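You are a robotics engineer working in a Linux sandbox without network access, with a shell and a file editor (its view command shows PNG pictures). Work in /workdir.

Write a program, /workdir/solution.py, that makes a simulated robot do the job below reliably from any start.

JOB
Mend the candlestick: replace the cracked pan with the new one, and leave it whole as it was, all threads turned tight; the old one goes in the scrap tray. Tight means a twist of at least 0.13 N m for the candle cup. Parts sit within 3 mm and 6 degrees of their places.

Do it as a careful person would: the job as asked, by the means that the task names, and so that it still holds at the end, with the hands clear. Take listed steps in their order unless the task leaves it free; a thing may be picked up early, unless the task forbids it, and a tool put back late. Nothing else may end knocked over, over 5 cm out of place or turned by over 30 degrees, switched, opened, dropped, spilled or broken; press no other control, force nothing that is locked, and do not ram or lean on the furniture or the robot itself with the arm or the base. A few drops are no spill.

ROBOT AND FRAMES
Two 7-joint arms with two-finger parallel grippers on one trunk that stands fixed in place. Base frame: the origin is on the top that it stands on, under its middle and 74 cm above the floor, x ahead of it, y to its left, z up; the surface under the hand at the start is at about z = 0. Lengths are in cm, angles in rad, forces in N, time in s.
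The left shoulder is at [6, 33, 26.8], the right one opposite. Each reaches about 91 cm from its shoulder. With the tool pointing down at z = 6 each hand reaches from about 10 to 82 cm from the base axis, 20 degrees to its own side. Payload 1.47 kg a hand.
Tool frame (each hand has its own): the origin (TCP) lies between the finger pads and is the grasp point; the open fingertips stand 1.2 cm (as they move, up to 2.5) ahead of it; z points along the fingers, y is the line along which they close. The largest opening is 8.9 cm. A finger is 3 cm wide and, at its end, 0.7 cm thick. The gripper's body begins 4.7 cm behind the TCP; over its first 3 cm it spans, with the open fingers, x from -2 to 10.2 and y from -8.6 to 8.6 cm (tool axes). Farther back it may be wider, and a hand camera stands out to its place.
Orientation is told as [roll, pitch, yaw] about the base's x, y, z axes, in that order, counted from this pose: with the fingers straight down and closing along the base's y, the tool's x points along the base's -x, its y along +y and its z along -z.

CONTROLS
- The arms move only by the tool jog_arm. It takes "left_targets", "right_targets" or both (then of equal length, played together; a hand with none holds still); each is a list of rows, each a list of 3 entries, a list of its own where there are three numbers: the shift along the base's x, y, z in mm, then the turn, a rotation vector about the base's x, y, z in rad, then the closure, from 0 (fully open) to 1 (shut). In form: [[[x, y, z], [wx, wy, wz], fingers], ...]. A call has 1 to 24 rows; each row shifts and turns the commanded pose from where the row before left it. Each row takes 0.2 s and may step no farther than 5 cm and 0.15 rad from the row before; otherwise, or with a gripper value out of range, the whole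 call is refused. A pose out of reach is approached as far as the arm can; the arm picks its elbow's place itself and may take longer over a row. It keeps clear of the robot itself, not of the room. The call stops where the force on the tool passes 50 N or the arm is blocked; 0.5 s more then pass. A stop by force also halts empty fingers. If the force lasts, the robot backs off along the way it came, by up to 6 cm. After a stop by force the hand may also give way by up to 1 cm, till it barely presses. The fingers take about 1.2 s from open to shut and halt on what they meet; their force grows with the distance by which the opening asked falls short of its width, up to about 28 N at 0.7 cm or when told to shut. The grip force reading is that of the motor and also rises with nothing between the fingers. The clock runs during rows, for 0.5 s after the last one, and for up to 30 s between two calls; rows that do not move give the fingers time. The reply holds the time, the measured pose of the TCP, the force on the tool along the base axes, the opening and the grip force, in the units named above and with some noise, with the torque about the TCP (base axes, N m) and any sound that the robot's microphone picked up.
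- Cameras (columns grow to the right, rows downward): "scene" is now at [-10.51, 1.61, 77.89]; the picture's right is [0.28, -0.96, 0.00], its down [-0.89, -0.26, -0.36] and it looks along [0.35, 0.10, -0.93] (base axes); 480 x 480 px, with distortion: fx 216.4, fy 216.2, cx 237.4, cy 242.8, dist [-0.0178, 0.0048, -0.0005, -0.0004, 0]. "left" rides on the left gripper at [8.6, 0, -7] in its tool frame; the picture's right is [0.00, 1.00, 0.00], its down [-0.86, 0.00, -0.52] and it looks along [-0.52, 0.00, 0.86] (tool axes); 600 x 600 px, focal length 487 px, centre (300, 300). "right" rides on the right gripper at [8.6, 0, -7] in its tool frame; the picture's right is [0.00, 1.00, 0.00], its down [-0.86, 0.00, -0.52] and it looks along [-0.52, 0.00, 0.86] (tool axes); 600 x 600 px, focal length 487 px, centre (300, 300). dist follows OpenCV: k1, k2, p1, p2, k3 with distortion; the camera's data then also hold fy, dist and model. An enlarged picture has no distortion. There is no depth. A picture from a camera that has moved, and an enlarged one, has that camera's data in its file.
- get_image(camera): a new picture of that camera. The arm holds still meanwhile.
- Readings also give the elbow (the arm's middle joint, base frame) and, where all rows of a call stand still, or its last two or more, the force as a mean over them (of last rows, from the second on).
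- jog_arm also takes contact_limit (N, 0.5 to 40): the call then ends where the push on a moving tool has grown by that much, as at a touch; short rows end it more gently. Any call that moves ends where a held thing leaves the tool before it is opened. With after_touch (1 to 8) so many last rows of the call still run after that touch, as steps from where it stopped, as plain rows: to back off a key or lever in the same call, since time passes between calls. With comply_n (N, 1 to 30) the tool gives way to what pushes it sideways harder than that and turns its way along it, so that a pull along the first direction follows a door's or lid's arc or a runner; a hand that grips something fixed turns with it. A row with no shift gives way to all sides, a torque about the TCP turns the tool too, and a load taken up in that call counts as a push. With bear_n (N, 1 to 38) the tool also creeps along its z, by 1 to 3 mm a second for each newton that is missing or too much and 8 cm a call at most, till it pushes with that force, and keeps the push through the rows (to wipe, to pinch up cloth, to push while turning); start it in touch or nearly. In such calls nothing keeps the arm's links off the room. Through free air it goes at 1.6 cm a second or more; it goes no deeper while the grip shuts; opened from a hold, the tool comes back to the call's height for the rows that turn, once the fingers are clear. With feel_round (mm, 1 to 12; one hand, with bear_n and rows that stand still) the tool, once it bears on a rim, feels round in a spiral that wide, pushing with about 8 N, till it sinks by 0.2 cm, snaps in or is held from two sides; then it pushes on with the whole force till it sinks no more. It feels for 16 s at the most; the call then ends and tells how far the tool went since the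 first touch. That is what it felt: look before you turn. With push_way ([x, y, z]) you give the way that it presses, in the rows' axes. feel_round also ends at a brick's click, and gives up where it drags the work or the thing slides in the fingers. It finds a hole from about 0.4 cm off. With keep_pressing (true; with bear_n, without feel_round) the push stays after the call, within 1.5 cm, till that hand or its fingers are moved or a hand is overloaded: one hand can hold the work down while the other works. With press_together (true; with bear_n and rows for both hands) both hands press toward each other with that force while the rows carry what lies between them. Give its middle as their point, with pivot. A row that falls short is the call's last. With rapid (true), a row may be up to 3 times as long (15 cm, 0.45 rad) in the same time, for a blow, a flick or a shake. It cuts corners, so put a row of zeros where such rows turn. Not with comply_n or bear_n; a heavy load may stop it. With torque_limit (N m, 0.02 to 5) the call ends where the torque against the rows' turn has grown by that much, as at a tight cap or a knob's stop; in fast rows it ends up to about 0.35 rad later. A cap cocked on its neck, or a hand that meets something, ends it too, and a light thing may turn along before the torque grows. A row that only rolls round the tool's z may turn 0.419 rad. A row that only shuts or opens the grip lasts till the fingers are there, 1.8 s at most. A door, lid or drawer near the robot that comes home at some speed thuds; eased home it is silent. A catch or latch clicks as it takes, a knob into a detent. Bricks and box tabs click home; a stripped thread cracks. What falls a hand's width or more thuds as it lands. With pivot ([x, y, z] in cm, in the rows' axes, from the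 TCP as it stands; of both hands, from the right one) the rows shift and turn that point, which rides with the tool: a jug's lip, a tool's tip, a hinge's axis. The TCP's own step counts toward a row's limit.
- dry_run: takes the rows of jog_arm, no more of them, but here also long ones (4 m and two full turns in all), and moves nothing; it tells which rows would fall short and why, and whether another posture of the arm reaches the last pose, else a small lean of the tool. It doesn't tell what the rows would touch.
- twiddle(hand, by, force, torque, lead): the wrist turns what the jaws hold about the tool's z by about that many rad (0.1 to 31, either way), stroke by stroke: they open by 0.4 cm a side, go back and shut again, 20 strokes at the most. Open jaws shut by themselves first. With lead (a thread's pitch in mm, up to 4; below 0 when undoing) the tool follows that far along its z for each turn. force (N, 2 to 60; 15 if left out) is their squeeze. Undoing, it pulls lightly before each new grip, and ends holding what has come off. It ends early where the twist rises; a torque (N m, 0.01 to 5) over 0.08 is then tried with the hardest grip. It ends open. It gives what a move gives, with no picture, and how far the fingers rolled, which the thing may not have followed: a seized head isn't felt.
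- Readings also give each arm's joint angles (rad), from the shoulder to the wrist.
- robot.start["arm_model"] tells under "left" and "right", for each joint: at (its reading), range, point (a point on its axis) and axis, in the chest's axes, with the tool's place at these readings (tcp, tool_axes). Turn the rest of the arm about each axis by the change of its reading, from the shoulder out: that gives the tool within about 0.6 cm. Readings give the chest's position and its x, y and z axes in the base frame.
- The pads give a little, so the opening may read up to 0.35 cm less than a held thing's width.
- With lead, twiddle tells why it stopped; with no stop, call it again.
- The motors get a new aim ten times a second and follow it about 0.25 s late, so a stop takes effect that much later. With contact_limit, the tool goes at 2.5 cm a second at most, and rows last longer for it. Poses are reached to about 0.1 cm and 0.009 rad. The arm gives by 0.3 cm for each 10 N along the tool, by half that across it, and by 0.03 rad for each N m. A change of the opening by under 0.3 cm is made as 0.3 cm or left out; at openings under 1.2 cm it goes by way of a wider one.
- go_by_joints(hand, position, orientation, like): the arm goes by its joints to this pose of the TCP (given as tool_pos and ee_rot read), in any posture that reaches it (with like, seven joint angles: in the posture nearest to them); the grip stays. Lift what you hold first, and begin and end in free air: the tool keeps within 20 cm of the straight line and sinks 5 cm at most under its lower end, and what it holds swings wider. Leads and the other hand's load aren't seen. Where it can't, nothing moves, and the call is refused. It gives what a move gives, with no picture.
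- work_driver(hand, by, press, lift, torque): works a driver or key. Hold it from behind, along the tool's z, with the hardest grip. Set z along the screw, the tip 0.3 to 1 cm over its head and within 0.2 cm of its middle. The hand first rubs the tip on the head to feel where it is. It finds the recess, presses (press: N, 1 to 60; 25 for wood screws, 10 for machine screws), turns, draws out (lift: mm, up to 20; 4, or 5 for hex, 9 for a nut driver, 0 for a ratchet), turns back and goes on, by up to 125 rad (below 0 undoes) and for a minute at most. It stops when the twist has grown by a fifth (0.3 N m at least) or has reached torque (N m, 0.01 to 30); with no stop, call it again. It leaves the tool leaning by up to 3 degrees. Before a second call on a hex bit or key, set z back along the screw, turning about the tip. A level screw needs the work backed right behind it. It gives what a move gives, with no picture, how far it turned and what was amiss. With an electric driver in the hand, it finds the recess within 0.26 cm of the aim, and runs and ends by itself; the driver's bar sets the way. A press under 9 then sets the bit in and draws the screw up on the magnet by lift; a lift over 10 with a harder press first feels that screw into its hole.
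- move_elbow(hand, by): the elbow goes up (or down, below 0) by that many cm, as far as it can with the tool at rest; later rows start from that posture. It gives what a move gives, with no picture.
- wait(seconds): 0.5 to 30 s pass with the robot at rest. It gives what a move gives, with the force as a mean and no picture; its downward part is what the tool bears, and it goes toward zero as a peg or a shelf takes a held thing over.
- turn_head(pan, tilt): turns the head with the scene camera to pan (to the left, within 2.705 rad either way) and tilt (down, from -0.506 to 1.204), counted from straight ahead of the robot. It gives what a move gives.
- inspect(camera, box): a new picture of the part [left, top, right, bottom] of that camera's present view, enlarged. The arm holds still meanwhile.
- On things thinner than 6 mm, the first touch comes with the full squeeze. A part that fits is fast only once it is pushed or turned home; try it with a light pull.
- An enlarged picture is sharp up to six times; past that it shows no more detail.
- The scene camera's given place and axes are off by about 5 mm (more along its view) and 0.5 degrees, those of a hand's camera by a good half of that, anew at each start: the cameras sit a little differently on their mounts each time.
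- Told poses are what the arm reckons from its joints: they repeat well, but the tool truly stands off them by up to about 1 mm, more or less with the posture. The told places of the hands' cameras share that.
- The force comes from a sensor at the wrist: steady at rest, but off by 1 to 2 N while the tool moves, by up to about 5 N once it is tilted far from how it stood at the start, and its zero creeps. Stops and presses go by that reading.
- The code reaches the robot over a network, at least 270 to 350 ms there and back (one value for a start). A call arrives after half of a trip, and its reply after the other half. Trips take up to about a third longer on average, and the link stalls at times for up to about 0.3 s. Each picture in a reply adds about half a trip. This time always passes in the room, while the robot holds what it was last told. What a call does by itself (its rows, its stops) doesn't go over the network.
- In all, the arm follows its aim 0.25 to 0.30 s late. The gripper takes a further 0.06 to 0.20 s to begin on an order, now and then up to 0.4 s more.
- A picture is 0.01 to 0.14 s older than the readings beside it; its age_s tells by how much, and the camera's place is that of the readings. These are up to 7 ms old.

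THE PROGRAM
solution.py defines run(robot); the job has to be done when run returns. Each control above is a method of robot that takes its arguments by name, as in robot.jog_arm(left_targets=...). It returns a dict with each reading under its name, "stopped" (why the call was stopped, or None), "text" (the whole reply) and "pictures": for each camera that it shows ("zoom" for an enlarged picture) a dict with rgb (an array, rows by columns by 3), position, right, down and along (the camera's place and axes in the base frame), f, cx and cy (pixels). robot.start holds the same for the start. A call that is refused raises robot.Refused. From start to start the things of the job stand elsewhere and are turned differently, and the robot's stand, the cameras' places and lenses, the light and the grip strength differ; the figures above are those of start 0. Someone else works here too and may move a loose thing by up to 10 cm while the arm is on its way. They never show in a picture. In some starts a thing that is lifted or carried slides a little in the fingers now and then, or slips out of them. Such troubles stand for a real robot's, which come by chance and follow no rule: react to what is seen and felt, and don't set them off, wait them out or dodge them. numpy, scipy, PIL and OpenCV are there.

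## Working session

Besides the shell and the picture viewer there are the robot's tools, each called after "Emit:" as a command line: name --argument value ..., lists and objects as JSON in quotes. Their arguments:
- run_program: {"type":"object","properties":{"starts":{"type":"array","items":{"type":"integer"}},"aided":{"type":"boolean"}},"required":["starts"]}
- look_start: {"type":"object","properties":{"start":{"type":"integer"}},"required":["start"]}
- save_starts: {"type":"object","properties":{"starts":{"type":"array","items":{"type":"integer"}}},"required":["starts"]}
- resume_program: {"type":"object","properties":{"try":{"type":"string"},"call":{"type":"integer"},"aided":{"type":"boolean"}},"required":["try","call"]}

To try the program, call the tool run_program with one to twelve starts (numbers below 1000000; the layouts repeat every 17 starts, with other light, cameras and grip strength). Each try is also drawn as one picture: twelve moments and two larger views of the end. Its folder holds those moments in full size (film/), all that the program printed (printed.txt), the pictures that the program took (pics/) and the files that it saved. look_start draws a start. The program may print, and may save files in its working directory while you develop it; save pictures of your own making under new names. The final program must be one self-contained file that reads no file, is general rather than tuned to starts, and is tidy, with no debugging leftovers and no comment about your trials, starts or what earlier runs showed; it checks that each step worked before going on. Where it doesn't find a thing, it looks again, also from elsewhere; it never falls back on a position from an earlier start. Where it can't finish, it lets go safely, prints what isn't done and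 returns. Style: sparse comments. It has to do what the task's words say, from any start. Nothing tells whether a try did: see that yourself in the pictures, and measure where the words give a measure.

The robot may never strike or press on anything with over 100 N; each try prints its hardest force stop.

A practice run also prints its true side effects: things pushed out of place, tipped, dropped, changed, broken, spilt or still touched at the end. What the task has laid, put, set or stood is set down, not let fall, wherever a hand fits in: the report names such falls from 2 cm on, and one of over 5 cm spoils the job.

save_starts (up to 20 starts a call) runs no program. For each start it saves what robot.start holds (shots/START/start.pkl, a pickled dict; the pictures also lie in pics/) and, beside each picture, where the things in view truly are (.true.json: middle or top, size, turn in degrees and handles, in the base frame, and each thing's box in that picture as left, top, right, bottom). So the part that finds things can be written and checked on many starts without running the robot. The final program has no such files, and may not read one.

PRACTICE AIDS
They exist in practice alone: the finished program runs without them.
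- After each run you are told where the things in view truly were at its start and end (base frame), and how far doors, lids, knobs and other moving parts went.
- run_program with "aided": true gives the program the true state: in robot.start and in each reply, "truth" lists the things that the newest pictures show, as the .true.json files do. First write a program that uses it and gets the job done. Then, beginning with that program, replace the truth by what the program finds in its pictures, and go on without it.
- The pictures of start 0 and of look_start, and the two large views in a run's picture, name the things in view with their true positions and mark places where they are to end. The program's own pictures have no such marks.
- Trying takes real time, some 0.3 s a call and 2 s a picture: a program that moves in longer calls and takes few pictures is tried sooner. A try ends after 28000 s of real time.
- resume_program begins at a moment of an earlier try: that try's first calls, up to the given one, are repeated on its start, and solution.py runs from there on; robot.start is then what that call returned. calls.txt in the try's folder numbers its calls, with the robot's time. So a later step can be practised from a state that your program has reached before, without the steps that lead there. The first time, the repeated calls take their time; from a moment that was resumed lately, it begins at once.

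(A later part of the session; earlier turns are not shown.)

```bash
cd /workdir && ls dev dev/src runs | head -120 && cat dev/src/c_arm.py
```

```text
dev:
aided1.py
base.py
build.py
geo.py
geomfit.py
geomfit2.py
hook.py
logs.py
mont.py
show.sh
sol_017.py
src
src_021
t_candle.py
t_candle2.py
t_candle3.py
t_candle4.py
t_candle5.py
t_hand.py
t_held.py
t_leaf.py
t_scene.py
tl.py
v1.py
x_drop.py
x_foot.py
x_hand.py

dev/src:
a_vision.py
b_things.py
c_arm.py
d_job.py

runs:
002_start1
003_start3
004_start3
005_start3
006_start3
007_start3
008_start3
009_start3
010_start3
011_start0
011_start4
012_start1
012_start10
012_start11
012_start12
012_start13
012_start14
012_start2
012_start5
012_start6
012_start7
012_start8
012_start9
013_start15
013_start16
013_start17
013_start18
013_start19
013_start20
013_start21
013_start22
013_start23
013_start24
013_start25
013_start26
014_start34
014_start37
014_start39
014_start40
014_start45
014_start46
015_start0
016_start0
017_start101
017_start102
017_start103
017_start104
017_start105
017_start106
017_start107
017_start108
017_start109
017_start110
017_start111
017_start112
018_start110
019_start111
020_start106
021_start104
021_start106
021_start107
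021_start110
021_start111
021_start112
022_start0
023_start104
024_start101
024_start102
024_start103
024_start104
024_start105
024_start106
024_start107
024_start108
025_start101
025_start102
025_start103
025_start104
025_start105
025_start107
025_start109
025_start110


DOWN = np.diag([-1.0, 1, -1])
NONE = np.zeros(3)
FULL_OPENING, WRIST_LENGTH, PAD = 8.88, 24.7, 1.2
NEAREST, FARTHEST, ELBOW_LIMIT = 24, 69, 57


class Mishap(Exception):
    pass


class OutOfReach(Mishap):
    pass


def wrist_of(tool):
    return tool.p - WRIST_LENGTH * tool.axis


def kept_from(point, centre, least, most=np.inf):
    way = at_height(point - centre, 0)
    return point + unit(way) * (np.clip(np.linalg.norm(way), least, most) - np.linalg.norm(way))


class Arm:
    """One arm. Its twist is the hand's turn from where the camera points away from the shoulder."""

    def __init__(self, robot, side):
        self.robot, self.side, self.sign = robot, side, 1 if side == 'left' else -1
        self.shoulder = np.array([6, 33 * self.sign, 26.8])
        self.mount, self.bias = np.zeros(6), np.zeros(3)
        self.closure, self.load, self.caution = 0.0, None, {}
        self.read(robot.start)

    def read(self, reply):
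        place, angles, moment, self.width, joints, self.elbow = (reply[f'{self.side}_{key}'] for key in (
            'tool_pos', 'ee_rot', 'moment', 'gripper_width', 'joint angles', 'elbow'))
        self.tool = Pose(self.bias + place, Rotation.from_euler('xyz', angles).as_matrix() @ DOWN)
        self.torque, self.wrist = moment[2], self.sign * joints[6]

    def look(self):
        """A picture; the tool's pose is kept in step with the camera's."""
        view = View(self.robot.get_image(camera=self.side)['pictures'][self.side], self.mount)
        self.bias = np.clip(self.bias + view.tool.p - self.tool.p, -0.3, 0.3)
        self.tool = view.tool
        return view

    def reaches(self, point):
        return NEAREST <= apart(point, self.shoulder) <= FARTHEST

    def vantage(self, point):
        """The nearest place where the hand can turn freely."""
        point = kept_from(kept_from(point, NONE, 18), self.shoulder * [1, -1, 1], 28)
        return kept_from(point, self.shoulder, NEAREST + 1, FARTHEST)

    def pose(self, place, twist, pitch=0.0):
        """A tool pose; a positive pitch raises the camera's side."""
        return Pose(place, turn((twist + bearing(place - self.shoulder) + np.pi) * Z) @ turn(pitch * Y) @ DOWN)

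    def attitude(self, pose, near=0):
        """The lean (a rotation vector) and the twist of a tool pose."""
        lean = swing(-Z, pose.axis)
        twist = bearing(turn(-lean) @ pose.R[:, 0]) - bearing(pose.p - self.shoulder)
        return lean, near + wrap(twist - near)

    @property
    def twist(self):
        return self.attitude(self.tool, self.wrist)[1]

    def steps(self, start, target, coarse=False):
        """Steps of (shift, turn) between two tool poses, turning the way that the wrist has room for."""
        ends = []
        for pose in start, target:
            lean, twist = self.attitude(pose, self.wrist if pose is self.tool else 0)
            ends.append([*lean, twist + bearing(pose.p - self.shoulder)])
        way, change = target.p - start.p, np.subtract(*ends)
        n = int(max(np.linalg.norm(way) / 4, (np.linalg.norm(change[:3]) + abs(change[3])) / 0.14)) + 1
        n = min(n, 8) if coarse else n
        turns = [turn(row[:3]) @ turn(row[3] * Z) for row in np.linspace(*ends, n + 1)]
        return [(way / n, turn_vector(b @ a.T)) for a, b in zip(turns, turns[1:])]

    def rows(self, steps):
        return {f'{self.side}_targets': [[(10 * way).tolist(), vector.tolist(), self.closure] for way, vector in steps]}

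    def can_pass(self, *poses):
        steps = [step for a, b in zip((self.tool, *poses), poses) for step in self.steps(a, b, coarse=True)]
        return 'fall short' not in self.robot.dry_run(**self.rows(steps))['text']

    def jog(self, steps, **limits):
        """Play the steps; tells whether they were stopped. After an unforeseen stop the arm goes on gently."""
        while steps:
            n = self.safe_count(steps[:24])
            batch, steps, before = steps[:n], steps[n:], abs(self.elbow[1])
            reply = self.robot.jog_arm(**self.rows(batch), **(limits or self.caution))
            self.read(reply)
            if self.load and (self.width < self.load.width - 0.9 or 'left the tool' in str(reply['stopped'])):
                part, self.load = self.load, None
                part.pose, part.hold, part.lost = Pose(at_height(self.tool.p, BOARD_TOP)), None, True
                raise Mishap(f'the {part.name} slipped out of the fingers')
            if reply['stopped']:
                self.caution = self.caution if limits else {'contact_limit': 10}
                return True
            if abs(self.elbow[1]) > max(before + 0.3, ELBOW_LIMIT):
                self.read(self.robot.jog_arm(**self.rows([(-way, -vector) for way, vector in batch[::-1]])))
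                raise OutOfReach(f'the {self.side} elbow would swing too wide')
        return False

    def safe_count(self, steps):
        """How many steps can't swing the elbow past its limit. One that has strayed sideways is raised first."""
        sway = np.cumsum([np.linalg.norm(way) + 28 * np.linalg.norm(np.cross(vector, self.tool.axis))
                          for way, vector in steps])
        across = unit(np.cross(Z, wrist_of(self.tool) - self.shoulder))
        if sway[-1] > 6 and abs(across @ (self.elbow - self.shoulder)) > 7:
            note('elbow', across @ (self.elbow - self.shoulder), self.elbow)
            self.read(self.robot.move_elbow(hand=self.side, by=20))
            note('elbow now', across @ (self.elbow - self.shoulder), self.elbow)
        return max(1, np.searchsorted(sway, ELBOW_LIMIT + 2 - abs(self.elbow[1])))

    def shift(self, way, step=4.0, **limits):
        n = int(np.linalg.norm(way) / step) + 1
        return self.jog([(way / n, NONE)] * n, **limits)

    def roll(self, angle, rise=0.0, step=0.4, **limits):
        n = int(abs(angle) / step) + 1
        return self.jog([(rise / n * Z, angle / n * Z)] * n, **limits)

    def go(self, target, **limits):
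        for _ in range(3):
            if self.jog(self.steps(self.tool, target), **limits):
                raise Mishap('the hand met something on its way')
            if np.linalg.norm(target.p - self.tool.p) < 0.3 and np.linalg.norm(target.R - self.tool.R) < 0.04:
                return
        raise OutOfReach(f'the {self.side} hand fell short of its aim')

    def open(self, width):
        if self.load:
            self.load.pose, self.load.hold, self.load = self.tool @ self.load.hold, None, None
        self.closure = 1 - width / FULL_OPENING
        self.jog([(NONE, NONE)])

    def grip(self, part):
        self.closure = 1.0
        self.jog([(NONE, NONE)])
        if abs(self.width - part.width) > 0.45:
            self.open(part.opening)
            raise Mishap(f'the fingers missed the {part.name}')

    def carry(self, part):
        """The pads have centred the gripped part between them."""
        hold = self.tool.inverse() @ part.pose
        self.load, part.hold = part, Pose(hold.p * [1, 0, 1], turn(swing(hold.axis, hold.axis * [1, 0, 1])) @ hold.R)

    def check_load(self):
        """Look how the carried part sits in the fingers now; gives the picture."""
        view, part = self.look(), self.load
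        if abs(part.pitch) < LYING:
            pose, quality = part.measure_held(view, self.tool @ part.hold)
            if quality > part.enough:
                part.hold = self.tool.inverse() @ pose
            note('held', part.name, part.hold.p, np.degrees(part.pitch), quality, self.width)
        return view

    def load_met(self, height):
        """The load's end has touched at this height, so there it lies on the camera's line of sight."""
        part, eye = self.load, (self.tool @ CAMERA_ON_TOOL).p
        pose = self.tool @ part.hold
        end = eye + (pose.p - eye) * (height - eye[2]) / (pose.p[2] - eye[2])
        axis = at_height(part.middle(pose) - end, part.height / 2)
        part.hold = self.tool.inverse() @ Pose(end, turn(swing(pose.axis, axis)) @ pose.R)
```

```bash
cd /workdir && cat dev/src/d_job.py
```

```text
MIDDLE = np.array([29.0, 0, 0])
TWISTS, PITCHES = np.linspace(-2.6, 2.6, 27), (0, -0.3, -0.6, 0.4, 0.8)
STROKE, THREAD_LEAD = 3.2, 0.125
TIGHT = 0.22
NUDGES = [NONE, NONE, NONE, *0.12 * circle(4), *0.22 * circle(6)]
# The mast, and each arm's pedestal and shoulder: (x, y, top, radius).
ROBOT = [[0, 0, 80, 6], [6, 33, 2, 8], [6, -33, 2, 8], [6, 33, 45, 12], [6, -33, 45, 12]]
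# The gripper's body, the wrist and the camera, as boxes in the tool's frame.
HAND = [((-2.5, -5.2, -7), (2.5, 5.2, -4.6)), ((-3.2, -5.2, -11), (3.2, 5.2, -7)),
        ((-3.8, -4.5, -22), (3.8, 4.5, -11)), ((-5, -5, -31), (5, 5, -22)), ((3, -1.5, -11), (10.5, 1.5, -6))]


def hand_points(opening):
    fingers = [(x, side * (opening / 2 + out), z) for x in (-1.5, 0, 1.5) for side in (-1, 1)
               for out, z in ((0, 2.3), (0.7, 2.3), (1.5, 0.5), (1.5, -2), (3, -3.5), (4.6, -5.5))]
    return np.array(fingers + [p for box in HAND for p in product(*np.linspace(*box, 6).T)])


class Job:
    def __init__(self, robot):
        self.robot, self.arms = robot, [Arm(robot, 'left'), Arm(robot, 'right')]
        self.arm, self.board, self.failed = self.arms[0], None, []
        self.parts = [Pan('cracked pan'), Pan('new pan'), Cup('candle cup'), Candle('candle')]
        self.old_pan, self.new_pan, self.cup, self.candle = self.parts
        self.stem, self.block, self.tray = Stem(self.parts), Block(), Tray()

    # Moving about

    def stack(self):
        return [self.stem] + [part for part in self.parts if part.mounted]

    def obstacles(self, *but):
        rows = ROBOT + [[*self.board(np.add(PEG_ON_BOARD, 1.3 * Z)), 0.5]]
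        for thing in self.stem, self.block, self.tray, *self.parts:
            if thing not in but and thing is not self.arm.load:
                rows += thing.obstacles()
        return np.array(rows)

    def clearance(self, points, obstacles):
        """The least room between the points and the obstacles, or the leaflet behind the board."""
        room = np.maximum(cdist(points[:, :2], obstacles[:, :2]) - obstacles[:, 3], points[:, 2:] - obstacles[:, 2])
        _, depth, height = self.board.inverse()(points).T
        return min(room.min(), 1 + 0.25 * np.maximum(15.5 + 0.4 * height - depth, height - 27).min())

    def ground(self, points):
        """The height of the table, board, tray or foot under the points."""
        foot = np.interp(apart(points, self.stem.pose.p), [2.5, 5.3, 5.4], [2.2, 0.6, 0])
        return BOARD_TOP * self.on_board(points, 0.5) + foot + TRAY_FLOOR * (apart(points, self.tray.pose.p) < 5.5)

    def roomiest(self, poses, costs, opening, *but):
        """Of these tool poses, a new one in reach with room for the hand, little twist and little cost."""
        points, obstacles = hand_points(opening), self.obstacles(*but)
        rooms = np.array([self.clearance(pose(points), obstacles) for pose in poses])
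        twists = np.abs([self.arm.attitude(pose)[1] for pose in poses])
        cramp = (30 - np.linalg.norm([wrist_of(pose) - self.arm.shoulder for pose in poses], axis=1)).clip(0)
        tried = list(self.failed)
        for i in np.argsort(0.2 * twists + 0.25 * cramp + costs - 4 * np.tanh(rooms)):
            pose = poses[i]
            if rooms[i] > -0.3 and twists[i] < 2.75 and not any(map(pose.resembles, tried)):
                note('room', rooms[i], twists[i], self.arm.attitude(pose)[0], np.broadcast_to(costs, len(poses))[i])
                if self.arm.can_pass(self.over(pose), pose):
                    return pose
                tried.append(pose)
        self.failed.clear()
        raise OutOfReach(f'the {self.arm.side} hand has no way there')

    def cruise_height(self):
        if self.candle.mounted or self.candle.lost or not self.candle.pose:
            top = CANDLE_SEAT + self.candle.height + 0.3
        else:
            top = THREAD_START + self.cup.height if self.cup.mounted or self.cup.lost else STUD_TOP
        hang = np.linalg.norm(self.arm.load.hold.p) if self.arm.load else 0
        return BOARD_TOP + top + 3 + max(hang, 2.5)

    def over(self, pose):
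        return Pose(at_height(pose.p, self.cruise_height()), pose.R)

    def rise(self):
        if self.arm.tool.p[2] < self.cruise_height() - 0.5:
            self.arm.shift((self.cruise_height() - self.arm.tool.p[2]) * Z)

    def travel(self, pose):
        self.rise()
        self.arm.go(self.over(pose))

    def park(self, arm):
        rest = arm.pose(np.array([28, 54 * arm.sign, 38.0]), -0.8 * arm.sign)
        if apart(arm.tool.p, rest.p) > 1:
            if arm is self.arm:
                self.rise()
            arm.go(rest)

    def use(self, arm):
        if arm is not self.arm and not self.arm.load:
            self.park(self.arm)
            self.arm = arm

    # Finding things

    def scene_view(self):
        for arm in self.arms:
            self.park(arm)
        u, v = View(self.robot.start['pictures']['scene'], np.zeros(6)).project(MIDDLE).astype(int).tolist()
        reply = self.robot.inspect(camera='scene', box=[u - 105, v - 105, u + 105, v + 105])
        return View(reply['pictures']['zoom'], np.zeros(6))

    def look_round(self, point):
        """Three views from over a point, each from another side."""
        arm = self.arm
        first = np.copysign(STROKE / 2, arm.twist)
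        with suppress(OutOfReach):
            self.travel(arm.pose(arm.vantage(point), first))
        views = [arm.look()]
        for _ in range(2):
            arm.roll(-first)
            views.append(arm.look())
        return views

    def overviews(self):
        yield self.scene_view()
        for y in 0, 18, -18:
            yield from self.look_round(MIDDLE + y * Y)

    def on_board(self, places, margin):
        x, y, _ = np.moveaxis(self.board.inverse()(places), -1, 0)
        return (abs(x) < 27 + margin) & (y > -13 - margin) & (y < 13 + min(margin, 4))

    def search(self, thing, view, *patch):
        """Guesses from one view, leaving out what is known to be something else."""
        def allowed(places):
            free = self.on_board(places, 14)
            if thing is self.cup:
                free &= ~self.stem.covers(places, view.camera.p) & (apart(places, self.block.pose.p) > 3)
            for pan in self.old_pan, self.new_pan:
                if isinstance(thing, Pan) and pan is not thing:
                    free &= apart(places, view.seen_at(pan.pose.p + Z, BOARD_TOP + 1.2)) > 4
            return free
        return thing.guesses(view, *patch, allowed)

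    def guesses(self, thing):
        """Where a thing may be: where it was, where it belongs, close by, then anywhere on the table."""
        last = thing.pose
        yield last
        if thing in self.parts and (thing.mounted or thing.lost):
            self.locate(self.stem)
            yield self.stem.pose.raised(thing.seat)
        for view in self.look_round(last.p):
            yield from self.search(thing, view, last.p, 14, 14)
        for view in self.overviews():
            yield from self.search(thing, view, MIDDLE, 22, 44)

    def examine(self, thing, guess, measure):
        """Measure a thing from over the guess; tells whether it is there."""
        for _ in range(3):
            pose, quality = measure(self.look_round(thing.middle(guess)), guess)
            note('examine', thing.name, pose.p, np.degrees(pose.lean), quality, pose.p - guess.p)
            if quality < thing.enough:
                return False
            if apart(thing.middle(pose), thing.middle(guess)) < 2:
                thing.pose, thing.lost = pose, False
                return True
            guess = pose
        return False

    def locate(self, thing, *bound_for):
        """Find a thing with an arm that reaches it and, if it can, where it is bound for."""
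        for guess in self.guesses(thing):
            points = (thing.middle(guess), *bound_for)
            self.use(max(self.arms, key=lambda arm: [arm.reaches(point) for point in points]))
            if self.examine(thing, guess, thing.measure):
                return
        raise Mishap(f'the {thing.name} is not to be seen')

    def survey(self):
        for view in self.overviews():
            self.board, score = find_board(view, MIDDLE, 14, 18)
            if score > 0.5:
                break
        else:
            raise Mishap('the board is not to be seen')
        self.block.pose = Pose(self.board(BLOCK_ON_BOARD), self.board.R)
        self.stem.pose = find_foot(view, MIDDLE, 22, 40, lambda p: self.on_board(p, 4))[0]
        self.tray.pose = find_tray([view], MIDDLE, 22, 40, lambda p: self.on_board(p, 8))[0]
        self.new_pan.pose = find_pan(view, MIDDLE, 22, 40,
                                     lambda p: self.on_board(p, 8) & (apart(p, self.stem.pose.p) > 6))[0]
        for arm in reversed(self.arms):
            self.use(arm)
            if not any(self.examine(self.stem, guess, self.stem.calibrate) for guess in self.guesses(self.stem)):
                raise Mishap('the candlestick is not to be seen')
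        for part in self.old_pan, self.cup, self.candle:
            part.pose = self.stem.pose.raised(part.seat)

    # Taking and placing

    def free_spot(self):
        obstacles = self.obstacles()
        places = self.board(lattice(X, 22, Y, 8, 1).reshape(-1, 3))
        room = (apart(places[:, None], obstacles[:, :3]) - obstacles[:, 3] - 0.4 * obstacles[:, 2].clip(0, 15)).min(1)
        handy = 15 - abs(apart(places, self.arm.shoulder) - 45)
        return Aside(Spot(places[np.argmax(room + handy.clip(None, 0))]), 0)

    def grasp(self, part, twist, pitch=0.0):
        """The tool pose that takes a part across its axis, with the fingertips clear of the ground."""
        point, axis = part.pose(part.grip_height * Z), part.pose.axis
        pose = self.arm.pose(point, twist, pitch)
        if part.pose.lean > 0.15:
            across = pose.R[:, 1]
            pose = pose.turned(swing(across, across - (across @ axis) * axis), point)
        pose = pose @ Pose((0.4 * np.sign(pitch), 0, -PAD))
        tips = pose(list(product((-1.5, 1.5), np.array([-1, 1]) * (part.opening / 2 + 0.4), [part.tips])))
        return pose + max(0, np.max(self.ground(tips) + 0.15 - tips[:, 2])) * Z

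    def best_grasp(self, part):
        """Deep and square to the part if there is room; else slanted, so that it can be stood up."""
        poses, costs = [self.grasp(part, *way) for way in product(TWISTS, PITCHES)], []
        for pose in poses:
            hold = pose.inverse() @ part.pose
            pitch, shallow = pitch_of(hold), hold(part.grip_height * Z)[2] - PAD
            costs.append(3 * np.sqrt(abs(pitch)) + 1.3 * abs(part.next_tilt(pitch)) + 2 * shallow + abs(pose.R[2, 1]))
        return self.roomiest(poses, costs, part.opening, *(self.stack() if part.mounted else [part]))

    def reach_for(self, part, grasp):
        """Bring the open fingers round a part, making sure that it is still there."""
        arm = self.arm
        self.rise()
        arm.open(part.opening)
        self.travel(grasp)
        above = Pose(at_height(grasp.p, max(row[2] for row in part.obstacles()) + 3.8), grasp.R)
        for pose in (above, grasp) if above.p[2] < arm.tool.p[2] - 2 else (grasp,):
            arm.go(pose, contact_limit=5)
            seen, quality = part.refine([arm.look()], part.pose)
            note('reach', part.name, seen.p - part.pose.p, quality, arm.tool.p - pose.p)
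            if quality < 0.2 or apart(part.middle(seen), part.middle(part.pose)) > 0.6:
                raise Mishap(f'the {part.name} has moved')
        arm.go(grasp)

    def lift(self, part):
        """Draw a gripped part up gently; tells whether it came free."""
        arm, start = self.arm, self.arm.tool.p[2]
        arm.carry(part)
        for _ in range(2):
            if not arm.shift((start + 1 - arm.tool.p[2]) * Z, 0.1, contact_limit=4):
                arm.shift(2 * Z, 0.5)
                self.rise()
                arm.check_load()
                return True
        arm.shift((start - arm.tool.p[2]) * Z, 0.1, contact_limit=3)
        arm.open(part.release)
        return False

    def pick_up(self, part):
        self.failed.append(self.best_grasp(part))
        self.reach_for(part, self.failed[-1])
        self.arm.grip(part)
        self.failed.clear()
        if not self.lift(part):
            raise Mishap(f'the {part.name} does not come free')

    def set_down(self, seat, tilt=0.0):
        """Lower the load onto a seat by feel and let go once it rests there. A tilted one points outward."""
        arm, part, thing = self.arm, self.arm.load, seat.thing
        if thing.lost:
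            self.locate(thing)

        def underside(tool):
            pose = tool @ part.hold
            return part.middle(pose) - part.half_height(tilt) * Z if tilt else pose.p

        def tool_at(twist, height=0.0):
            pose = arm.pose(seat.place, twist, part.pitch - tilt)
            return pose + (seat.place + height * Z - underside(pose))

        poses, but = [tool_at(twist) for twist in TWISTS], self.stack() if thing in self.stack() else []
        twist = TWISTS[poses.index(self.roomiest(poses, -np.sin(tilt) * np.cos(TWISTS), part.release, *but))]
        self.travel(tool_at(twist))
        for nudge in NUDGES if seat.rim else NUDGES[:2]:
            arm.go(tool_at(twist, seat.rim + 2.5), contact_limit=5)
            pose, quality = thing.refine([arm.check_load()], thing.pose)
            note('aim', thing.name, pose.p - thing.pose.p, quality)
            if quality < 0.2 or apart(pose.p, thing.pose.p) > 0.6:
                break
            thing.pose = Pose(at_height(pose.p, thing.pose.p[2]), thing.pose.R)
            for _ in range(2 if seat.rim else 0):
                arm.go(tool_at(twist, seat.rim + 0.5) + nudge, contact_limit=5)
                arm.look()
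            touched = arm.shift((seat.place[2] - 2 - underside(arm.tool)[2]) * Z, 0.2, contact_limit=3)
            short = underside(arm.tool)[2] - seat.place[2]
            note('lowered', part.name, touched, short, underside(arm.tool) - seat.place, tilt)
            if touched and seat.fits(short):
                arm.open(part.opening if tilt else part.release)
                arm.shift(2 * Z, 0.5)
                self.rise()
                return
            if touched and seat.rim:
                arm.load_met(seat.place[2] + seat.rim)
            arm.shift((seat.rim + 1.5 - min(short, seat.rim)) * Z)
        thing.lost = True
        raise Mishap(f'the {thing.name} does not take the {part.name}')

    def put_down(self):
        part = self.arm.load
        if part:
            self.set_down(self.free_spot(), part.next_tilt(part.pitch))

    def bring(self, part, seat):
        """Carry a part to a seat, until it is seen to rest there. One held aslant is put down and taken anew."""
        for _ in range(6):
            if not self.arm.load:
                if seat.thing.lost:
                    self.locate(seat.thing, part.pose.p)
                self.locate(part, seat.place)
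                note('holds', part.name, part.pose.p - seat.place, np.degrees(part.pose.lean))
                if seat.holds(part):
                    return
                self.pick_up(part)
            if abs(part.pitch) > SLANTED:
                self.put_down()
            else:
                self.set_down(seat)
        raise Mishap(f'the {part.name} does not stay in its place')

    # The thread

    def grip_cup(self, twist):
        """With the open fingers round the cup: swing the wrist, centre on the cup from both sides and grip it.

        Gives the wrist's torque reading with empty fingers."""
        arm, cup = self.arm, self.cup
        views = [arm.look()]
        arm.roll(twist - arm.twist)
        pose, quality = cup.refine(views + [arm.look()], cup.pose)
        note('cup', pose.p - self.stem.pose.p, np.degrees(pose.lean), quality, arm.torque)
        if quality < cup.enough or apart(pose.p, cup.pose.p) > 0.6:
            raise Mishap('the candle cup has moved')
        cup.pose = pose
        arm.go(self.grasp(cup, twist))
        idle = arm.torque
        arm.grip(cup)
        return idle

    def unscrew_cup(self):
        arm, cup = self.arm, self.cup
        self.reach_for(cup, self.grasp(cup, STROKE / 2))
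        for stroke in range(16):
            self.grip_cup(-STROKE / 2)
            stopped = arm.roll(STROKE, THREAD_LEAD * STROKE / (2 * np.pi))
            if stopped or (cup.pose.p[2] < BOARD_TOP + THREAD_START - 0.04 and stroke < 9):
                arm.open(cup.release)
            elif self.lift(cup):
                return
        raise Mishap('the candle cup does not come off its thread')

    def tighten(self, idle):
        """Turn the gripped cup on in small steps, pressing the foot down; gives the twist that it took."""
        arm, most, firm = self.arm, 0, 0
        arm.shift(-0.25 * Z)
        for _ in range(22):
            arm.jog([(NONE, -0.045 * Z)] + [(NONE, NONE)] * 3)
            note('tighten', arm.torque - idle, arm.width)
            most = max(most, arm.torque - idle)
            firm += arm.torque - idle > 0.12
            if most > TIGHT or firm > 9:
                break
        arm.shift(0.25 * Z)
        return most

    def screw_cup_down(self):
        arm, cup, idle = self.arm, self.cup, []
        self.reach_for(cup, self.grasp(cup, -STROKE / 2))
        for _ in range(20):
            idle.append(self.grip_cup(STROKE / 2))
            stopped = arm.roll(-STROKE, -THREAD_LEAD * STROKE / (2 * np.pi), 0.14, torque_limit=0.08)
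            down = cup.pose.p[2] < BOARD_TOP + CUP_SEAT + 0.25
            twist = self.tighten(np.median(idle)) if stopped and down else 0
            arm.open(cup.release)
            if twist > 0.17:
                return
        raise Mishap('the candle cup does not come tight')

    # The steps

    def take_candle_out(self):
        self.bring(self.candle, Aside(self.block, 0, BLOCK_TOP))

    def take_cup_off(self):
        if not self.arm.load:
            self.locate(self.cup)
            if not self.cup.mounted:
                return
            self.unscrew_cup()
        self.bring(self.cup, self.free_spot())

    def scrap_old_pan(self):
        self.bring(self.old_pan, InTray(self.tray, TRAY_FLOOR))

    def fit_new_pan(self):
        self.bring(self.new_pan, Seat(self.stem, PAN_SEAT, STUD_TOP - PAN_SEAT))

    def screw_cup_on(self):
        self.bring(self.cup, Seat(self.stem, THREAD_START, STUD_TOP - THREAD_START))
        self.screw_cup_down()

    def put_candle_in(self):
        depth = CANDLE_SEAT - CUP_SEAT
        self.bring(self.candle, Seat(self.cup, depth, self.cup.height - depth))

    def persist(self, step):
        last = None
        for _ in range(8):
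            try:
                if isinstance(last, OutOfReach):
                    self.put_down()
                    self.arms.reverse()
                return step()
            except Mishap as mishap:
                print(f'{mishap}'.capitalize() + '.')
                last = mishap
        raise last

    def mend(self):
        steps = [self.survey, self.take_candle_out, self.take_cup_off, self.scrap_old_pan,
                 self.fit_new_pan, self.screw_cup_on, self.put_candle_in]
        try:
            while steps:
                note('STEP', steps[0].__name__)
                self.persist(steps[0])
                steps.pop(0)
            print('The candlestick is mended.')
        except (Mishap, self.robot.Refused):
            print('Not done:', ', '.join(step.__name__.replace('_', ' ') for step in steps))
        for action in self.put_down, self.rise, lambda: self.arm.shift(8 * Z):
            try:
                action()
            except (Mishap, self.robot.Refused) as mishap:
                print(f'While clearing away: {mishap}.')


def run(robot):
    Job(robot).mend()
```

```bash
cd /workdir && cat dev/src/a_vision.py
```

```text
"""Mend the candlestick: swap the cracked pan for the new one and screw it together again."""
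from contextlib import suppress
from itertools import product

import cv2
import numpy as np
from scipy.spatial.distance import cdist
from scipy.spatial.transform import Rotation

X, Y, Z = np.eye(3)

# Colour contrasts, as weights on log RGB.
LIGHT = np.array([1, 1, 1]) / 3
BRASS = np.array([0, 1.0, -1])
BLUE = np.array([-0.7, -0.3, 1])
RED = np.array([1.0, -1.7, 0.7])
WOOD = np.array([1.0, -0.5, -0.5])

# Round parts as (radius, height) in cm from their undersides.
FOOT = [(0, 0.18), (5.16, 0.18), (5.16, 0.515), (0, 1.3)]
COLUMN = [(1.5, 1.3), (1.5, 11.8)]
STUD = [(0.378, 12.2), (0.378, 13.19), (0.307, 13.35), (0, 13.35)]
PAN = [(0, 0), (1.2, 0), (2.89, 0.55), (2.89, 1.365), (0, 1.365)]
CUP = [(0, 0), (0.92, 0), (0.92, 1.4), (1.45, 1.82), (1.45, 3.95), (1.525, 4.07), (1.525, 4.4), (0, 4.4)]
CANDLE = [(0, 0), (0.9, 0), (0.976, 0.3), (0.976, 9.9), (0.86, 11), (0.27, 11.7), (0, 11.7)]
PAN_SEAT, CUP_SEAT, THREAD_START, STUD_TOP, CANDLE_SEAT = 11.8, 12.2, 12.7, 13.35, 14.2
BOARD_TOP, TRAY_FLOOR, TRAY_RIM, BLOCK_TOP = 0.9, 0.4, 2.6, 2.0
BLOCK_ON_BOARD, PEG_ON_BOARD = (-20, 6, 0), (-10, -6, 0)


def unit(v):
    return v / np.maximum(np.linalg.norm(v, axis=-1, keepdims=True), 1e-9)


def turn(vector):
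    return Rotation.from_rotvec(vector).as_matrix()


def turn_vector(matrix):
    return Rotation.from_matrix(matrix).as_rotvec()


def swing(a, b):
    """The shortest turn that takes direction a to b, as a rotation vector."""
    axis = np.cross(a, b)
    return unit(axis) * np.arctan2(np.linalg.norm(axis), a @ b)


def heading(angle):
    return np.stack([np.cos(angle), np.sin(angle), 0 * angle], -1)


def bearing(v):
    return np.arctan2(v[1], v[0])


def wrap(angle):
    return (angle + np.pi) % (2 * np.pi) - np.pi


def apart(a, b):
    return np.linalg.norm((np.asarray(a) - b)[..., :2], axis=-1)


def at_height(p, z):
    return np.array([p[0], p[1], z])


def circle(n):
    return heading(np.arange(n) * 2 * np.pi / n)


def lattice(a, half_a, b, half_b, step):
    u, v = (np.arange(-round(h / step), round(h / step) + 1) * step for h in (half_a, half_b))
    return u[:, None, None] * a + v[None, :, None] * b


class Pose:
    def __init__(self, p, R=np.eye(3)):
        self.p, self.R = np.array(p, float), R

    def __call__(self, points):
        return self.p + np.asarray(points, float) @ self.R.T

    def __matmul__(self, other):
        return Pose(self(other.p), self.R @ other.R)

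    def __add__(self, shift):
        return Pose(self.p + shift, self.R)

    def inverse(self):
        return Pose(-self.R.T @ self.p, self.R.T)

    def turned(self, vector, about):
        R = turn(vector)
        return Pose(about + R @ (self.p - about), R @ self.R)

    def raised(self, height):
        return self + height * self.axis

    def resembles(self, other):
        return apart(self.p, other.p) < 3 and np.linalg.norm(self.R - other.R) < 0.4

    @property
    def axis(self):
        return self.R[:, 2]

    @property
    def lean(self):
        return np.arccos(np.clip(self.R[2, 2], -1, 1))


CAMERA_ON_TOOL = Pose([8.625, 0, -7.005], turn(-0.5436 * Y) @ turn(np.pi / 2 * Z))


class View:
    """A picture with its camera. mount corrects the told camera pose and may be refined later."""

    def __init__(self, picture, mount):
        axes = np.array([picture[k] for k in ('right', 'down', 'along')], float).T
        self.told, self.mount = Pose(picture['position'], turn(turn_vector(axes))), mount
        self.f, self.centre = picture['f'], np.array([picture['cx'], picture['cy']]) - 0.5
        self.log = np.log(cv2.GaussianBlur(picture['rgb'].astype(np.float32), (0, 0), 0.9) + 6)

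    @property
    def camera(self):
        return self.told @ Pose(self.mount[:3], turn(self.mount[3:]))

    @property
    def tool(self):
        return self.told @ CAMERA_ON_TOOL.inverse()

    def project(self, points):
        q = self.camera.inverse()(points)
        return self.centre + self.f * q[..., :2] / np.maximum(q[..., 2:], 0.5)

    def colours(self, points):
        return cv2.remap(self.log, self.project(points).astype(np.float32), None, cv2.INTER_LINEAR,
                         borderValue=(np.nan,) * 3)

    def seen_at(self, point, height):
        """Where the line of sight through a point passes a height."""
        eye = self.camera.p
        return eye + (point - eye) * (height - eye[2]) / (point[2] - eye[2])

    def pixel(self, points):
        return np.linalg.norm(points - self.camera.p, axis=-1) / self.f


# Shapes: functions of the eye's place that give rows of (point, tangent, outward, inner colour).

def arc(radius, height, colour, eye, first=0, last=180, n=72):
    angles = (np.arange(n) + 0.5) * 360 / n - 180
    angles = angles[(abs(angles) >= first) & (abs(angles) <= last)]
    return [(radius * o + height * Z, np.cross(Z, o), o, colour) for o in heading(np.radians(angles) + bearing(eye))]


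def hidden(points, eye, profile, margin=0.1, start=0.3):
    radii, heights = np.array(profile, float).T
    q = points[:, None] + unit(eye - points)[:, None] * np.arange(start, 28, 0.15)[:, None]
    radius = np.interp(q[..., 2], heights + np.arange(len(heights)) * 1e-6, radii, -9, -9)
    return (np.hypot(q[..., 0], q[..., 1]) < radius + margin).any(1)


def outline(profile, colour, eye, step):
    """The silhouette of a round part."""
    corners = np.array(profile, float)
    sides = np.diff(corners, axis=0)
    normals = unit(sides[:, ::-1] * [1, -1])
    away, rows = np.hypot(*eye[:2]), []
    for i, ((r, z), (dr, dz), (nr, nz)) in enumerate(zip(corners, sides, normals)):
        if i and sides[i - 1] @ normals[i] > 0:
            angles = np.linspace(-np.pi, np.pi, int(2 * np.pi * r / step), endpoint=False)
            facing = normals[i - 1:i + 1] @ [away * np.cos(angles) - r, eye[2] - z + 0 * angles] > 0
            mr, mz = normals[i - 1] + normals[i]
            rows += [(r * o + z * Z, np.cross(Z, o), mr * o + mz * Z, colour)
                     for o in heading(angles[facing[0] != facing[1]] + bearing(eye))]
        reach = nr * r - nz * (eye[2] - z)
        if abs(reach) < nr * away:
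            n = int(np.hypot(dr, dz) / step / 1.5)
            for o in heading(np.arccos(reach / (nr * away)) * np.array([1, -1]) + bearing(eye)):
                along = dr * o + dz * Z
                rows += [(r * o + z * Z + along * (k + 0.5) / n, along, nr * o + nz * Z, colour) for k in range(n)]
    inner = hidden(np.array([row[0] + 0.08 * unit(row[2]) for row in rows]), eye, profile, 0, -6)
    return [row for row, skip in zip(rows, inner) if not skip]


def uncovered(rows, eye, covers):
    points = np.array([row[0] for row in rows])
    skip = np.zeros(len(rows), bool)
    for profile, height in covers:
        skip |= hidden(points - height * Z, eye - height * Z, profile)
    return [row for row, s in zip(rows, skip) if not s]


def pan_shape(eye):
    if eye[2] < 0:
        return outline(PAN, LIGHT, eye, 0.2) + arc(0.42, 0, -LIGHT, eye, n=20)
    return arc(2.617, 1.365, -BLUE, eye) + arc(2.888, 1.365, BLUE, eye, 100) + arc(2.874, 1.07, BLUE, eye, 0, 70)


def cup_shape(eye):
    top = arc(1.172, 4.4, -LIGHT, eye, n=48) if eye[2] > 6 else []
    bottom = arc(0.38, 0, -LIGHT, eye, n=16) + arc(0.9, 0, LIGHT, eye, 0, 80, 32) if eye[2] < -8 else []
    return outline(CUP, BRASS, eye, 0.12) + top + bottom


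def candle_shape(eye):
    return outline(CANDLE, RED, eye, 0.15)


def candle_top_shape(eye):
    return [row for row in candle_shape(eye) if row[0][2] > 4]


def candle_end_shape(eye):
    return [row for row in candle_shape(eye) if row[0][2] < 5.5]


def stud_shape(eye):
    return outline(STUD, BRASS, eye, 0.06)


def block_shape(eye):
    rim = arc(1.175, BLOCK_TOP, -LIGHT, eye, n=36)
    for o in circle(4):
        along = np.cross(Z, o)
        height = 0 if o @ eye > 2.2 else BLOCK_TOP
        rim += [(2.2 * o + s * along + height * Z, along, o, WOOD) for s in np.linspace(-1.8, 1.8, 9)]
    return rim


def foot_shape(eye):
    return uncovered(outline(FOOT, BRASS, eye, 0.3), eye, [(COLUMN, 0)])


def candlestick_shape(eye):
    layers = [(foot_shape, FOOT, 0), (pan_shape, PAN, PAN_SEAT), (cup_shape, CUP, CUP_SEAT),
              (candle_shape, CANDLE, CANDLE_SEAT)]
    rows = []
    for i, (shape, _, height) in enumerate(layers):
        own = [(row[0] + height * Z, *row[1:]) for row in shape(eye - height * Z)]
        rows += uncovered(own, eye, [layer[1:] for layer in layers[i + 1:]])
    return rows


def edge_samples(view, shape, pose):
    eye = view.camera.p
    points, tangents, outward, colours = np.array(shape(pose.inverse()(eye))).transpose(1, 0, 2)
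    points = pose(points)
    normals = unit(np.cross(tangents @ pose.R.T, points - eye))
    normals *= np.sign(np.sum(normals * (outward @ pose.R.T), 1, keepdims=True))
    return points, normals, colours


def find_edges(view, points, normals, colours, reach):
    """Offset in pixels and strength of the best edge across each sample."""
    s = np.arange(-reach - 3.5, reach + 3.6, 0.5)
    seen = view.colours(points[:, None] + (view.pixel(points)[:, None] * s)[..., None] * normals[:, None])
    contrast = np.einsum('msk,mk->ms', seen[:, :-12] - seen[:, 12:], colours)
    slope, s = np.linalg.norm(seen[:, 4:-8] - seen[:, 8:-4], axis=2) * np.clip(contrast / 0.25, 0, 1), s[6:-6]
    slope[np.isnan(slope).any(1)] = 0
    i = np.argmax((slope * (1 - 0.3 * (s / reach) ** 2))[:, 1:-1], 1) + 1
    before, peak, after = (slope[np.arange(len(i)), i + k] for k in (-1, 0, 1))
    good = (peak >= before) & (peak >= after)
    return s[i] + good * 0.25 * (before - after) / np.minimum(before - 2 * peak + after, -1e-6), peak * good


def scan(views, shape, pose, half_a, half_b, a=X, b=Y):
    """The best shift of a shape over a patch spanned by directions a and b, and its score."""
    step = max(3 * views[0].pixel(pose.p), np.sqrt(half_a * half_b) / 12)
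    shifts, score = lattice(a, half_a, b, half_b, step).reshape(-1, 1, 3), 0
    for view in views:
        points, normals, colours = edge_samples(view, shape, pose)
        inner, outer = (view.colours(points + shifts + side * step * normals) for side in (-0.8, 0.8))
        score += np.tanh(np.nan_to_num(np.sum((inner - outer) * colours, 2)) / 0.4).mean(1) / len(views)
    return pose + shifts[np.argmax(score), 0], score.max()


def fit(views, shape, pose, spread, frame=None, calibrate=False, reaches=(7, 4, 2.5, 2)):
    """Fit a pose to the edges in the views; gives it and the share of its edges that were found.

    spread: how far it may shift (cm) and turn (rad) in frame. With calibrate the camera mount is fitted too."""
    frame, mount = frame or Pose(pose.p), views[0].mount
    prior = 1 / np.maximum([*spread, *np.repeat([0.3, 0.006], 3) * calibrate], 1e-5) ** 2
    total, start = np.r_[np.zeros(6), mount * calibrate], pose
    for reach in reaches:
        rows, offsets, weights = [], [], []
        for view in views:
            points, normals, colours = edge_samples(view, shape, pose)
            offset, strength = find_edges(view, points, normals, colours, reach)
            slopes = [sign * v @ f.R for sign, f in ((1, frame), (-1, view.camera))
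                      for v in (normals, np.cross(points - f.p, normals))]
            rows.append(np.hstack(slopes) / view.pixel(points)[:, None])
            offsets.append(offset)
            weights.append(np.clip((strength - 0.06) / 0.15, 0, 1))
        rows, offsets, weights = map(np.concatenate, (rows, offsets, weights))
        step = np.zeros(12)
        for scale in np.maximum(reach / np.array([1.5, 2, 3, 3]), 0.8):
            w = 0.5 * weights / (1 + ((offsets - rows @ step) / scale) ** 2) ** 2
            step = np.linalg.solve(rows.T @ (rows * w[:, None]) + np.diag(prior), rows.T @ (w * offsets) - prior * total)
        total += step
        pose = start.turned(frame.R @ total[3:6], frame.p) + frame.R @ total[:3]
        if calibrate:
            mount[:] = total[6:]
    return pose, np.mean(weights * (abs(offsets - rows @ step) < 1.3))


# Flat patterns for wide searches: rows of (place a, place b, colour that is stronger at a than at b).

def round_pattern(inner, outer, colour, n=24):
    return [(inner * o, outer * o, colour) for o in circle(n)]


def box_pattern(half_x, half_y, inner, outer, colour, n):
    rows = []
    for o, half, other in ((X, half_x, half_y), (-X, half_x, half_y), (Y, half_y, half_x), (-Y, half_y, half_x)):
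        for s in np.linspace(-0.8, 0.8, n) * other:
            rows.append((*((half + d) * o + s * np.cross(Z, o) for d in (inner, outer)), colour))
    return rows


FOOT_PATTERN = round_pattern(4.4, 6.0, BRASS / 0.8)
CUP_PATTERN = round_pattern(0.6, 3.6, BRASS / 0.8)
DOME_PATTERN = round_pattern(2.2, 3.5, LIGHT / 0.4) + round_pattern(1.3, 0, LIGHT / 0.4, 8)
BLOCK_PATTERN = round_pattern(1.7, 3.9, WOOD / 0.4, 16) + round_pattern(1.7, 0.3, LIGHT / 0.4, 8)
TRAY_PATTERN = (box_pattern(6.35, 5.35, -0.7, 0.9, -BRASS / 0.07, 8)
                + box_pattern(6.35, 5.35, 0, -0.6, LIGHT / 0.3, 6))
BOARD_PATTERN = box_pattern(27, 13, -1.5, 1.5, -WOOD / 0.4, 10) + [
    (a + BLOCK_ON_BOARD, b + BLOCK_ON_BOARD, c) for a, b, c in round_pattern(1.7, 4.5, WOOD / 0.4, 8)]


class Plan:
    """A view redrawn from above at one height, over a patch of the table."""

    def __init__(self, view, centre, half_x, half_y, step, border):
        self.step, self.border = step, int(round(border / step))
        self.points = centre + lattice(X, half_x + border, Y, half_y + border, step)
        self.colours = view.colours(self.points)

    def shifted(self, layer, shift=(0, 0)):
        i, j = (self.border + int(round(s / self.step)) for s in shift[:2])
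        return layer[i:i + len(layer) - 2 * self.border, j:j + layer.shape[1] - 2 * self.border]

    def best(self, score, allowed=None):
        places = self.shifted(self.points)
        if allowed:
            score = np.where(allowed(places), score, -1)
        i = np.unravel_index(np.argmax(score), score.shape)
        return places[i], score[i]

    def match(self, pattern, angle=0.0):
        R, layers, score = turn(angle * Z), {}, 0
        for a, b, colour in pattern:
            if tuple(colour) not in layers:
                layers[tuple(colour)] = self.colours @ colour.astype(np.float32)
            layer = layers[tuple(colour)]
            score = score + np.nan_to_num(np.tanh(self.shifted(layer, R @ a) - self.shifted(layer, R @ b)))
        return score / len(pattern)


def best_of(results):
    return max(results, key=lambda result: result[1])


def best_turned(plans, pattern, degrees, allowed=None):
    results = []
    for angle in np.radians(degrees):
        place, score = plans[0].best(np.mean([plan.match(pattern, angle) for plan in plans], 0), allowed)
        results.append((Pose(at_height(place, BOARD_TOP), turn(angle * Z)), score))
    return best_of(results)


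def find_board(view, centre, half_x, half_y):
    plan = Plan(view, at_height(centre, BOARD_TOP), half_x, half_y, 0.5, 33)
    return best_turned([plan], BOARD_PATTERN, range(0, 360, 2))


def find_foot(view, centre, half_x, half_y, allowed=None):
    plan = Plan(view, at_height(centre, BOARD_TOP + 0.3), half_x, half_y, 0.25, 6.5)
    place, score = plan.best(plan.match(FOOT_PATTERN), allowed)
    return Pose(at_height(place, BOARD_TOP)), score


def find_block(view, centre, half):
    plan = Plan(view, at_height(centre, BOARD_TOP + BLOCK_TOP), half, half, 0.1, 4.2)
    place, score = plan.best(plan.match(BLOCK_PATTERN))
    return at_height(place, BOARD_TOP), score


def find_pan(view, centre, half_x, half_y, allowed=None):
    """Look for a thin blue ring, with room for a lean."""
    plan = Plan(view, at_height(centre, BOARD_TOP + 1.2), half_x, half_y, 0.1, 4)
    blue = np.nan_to_num(plan.colours @ BLUE, nan=9).astype(np.float32)
    blue = cv2.GaussianBlur(blue, (0, 0), 1)
    line = cv2.morphologyEx(blue, cv2.MORPH_TOPHAT, np.ones((9, 9), np.uint8)) * (blue < 2)
    line = np.tanh(np.maximum(line - 0.05, 0) / 0.15)
    near = cv2.dilate(line, cv2.getStructuringElement(cv2.MORPH_ELLIPSE, (9, 9)))
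    score = np.mean([0.7 * plan.shifted(near, 2.75 * o) + 0.3 * plan.shifted(line, 2.75 * o)
                     - 0.5 * plan.shifted(line, 1.6 * o) for o in circle(32)], 0)
    place, score = plan.best(score, allowed)
    return Pose(at_height(place, BOARD_TOP)), score


def find_dome(view, centre, half_x, half_y, allowed=None):
    plan = Plan(view, at_height(centre, BOARD_TOP + 1), half_x, half_y, 0.15, 4)
    return plan.best(plan.match(DOME_PATTERN), allowed)


def find_cup(view, centre, half_x, half_y, allowed=None):
    plan = Plan(view, at_height(centre, BOARD_TOP + 2), half_x, half_y, 0.25, 4)
    return plan.best(plan.match(CUP_PATTERN), allowed)


def find_red(view, centre, half_x, half_y, allowed=None):
    """The points of the largest red patch."""
    plan = Plan(view, at_height(centre, BOARD_TOP + 1), half_x, half_y, 0.2, 0)
    red = (np.nan_to_num(plan.colours @ RED) > 0.45) & (allowed(plan.points) if allowed else True)
    count, labels = cv2.connectedComponents(red.astype(np.uint8))
    return max((plan.points[labels == i] for i in range(1, count)), key=len, default=[])


def find_tray(views, centre, half_x, half_y, allowed=None):
    plans = [Plan(view, at_height(centre, BOARD_TOP + TRAY_RIM), half_x, half_y, 0.2, 9.5) for view in views]
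    return best_turned(plans, TRAY_PATTERN, range(0, 180, 4), allowed)
```

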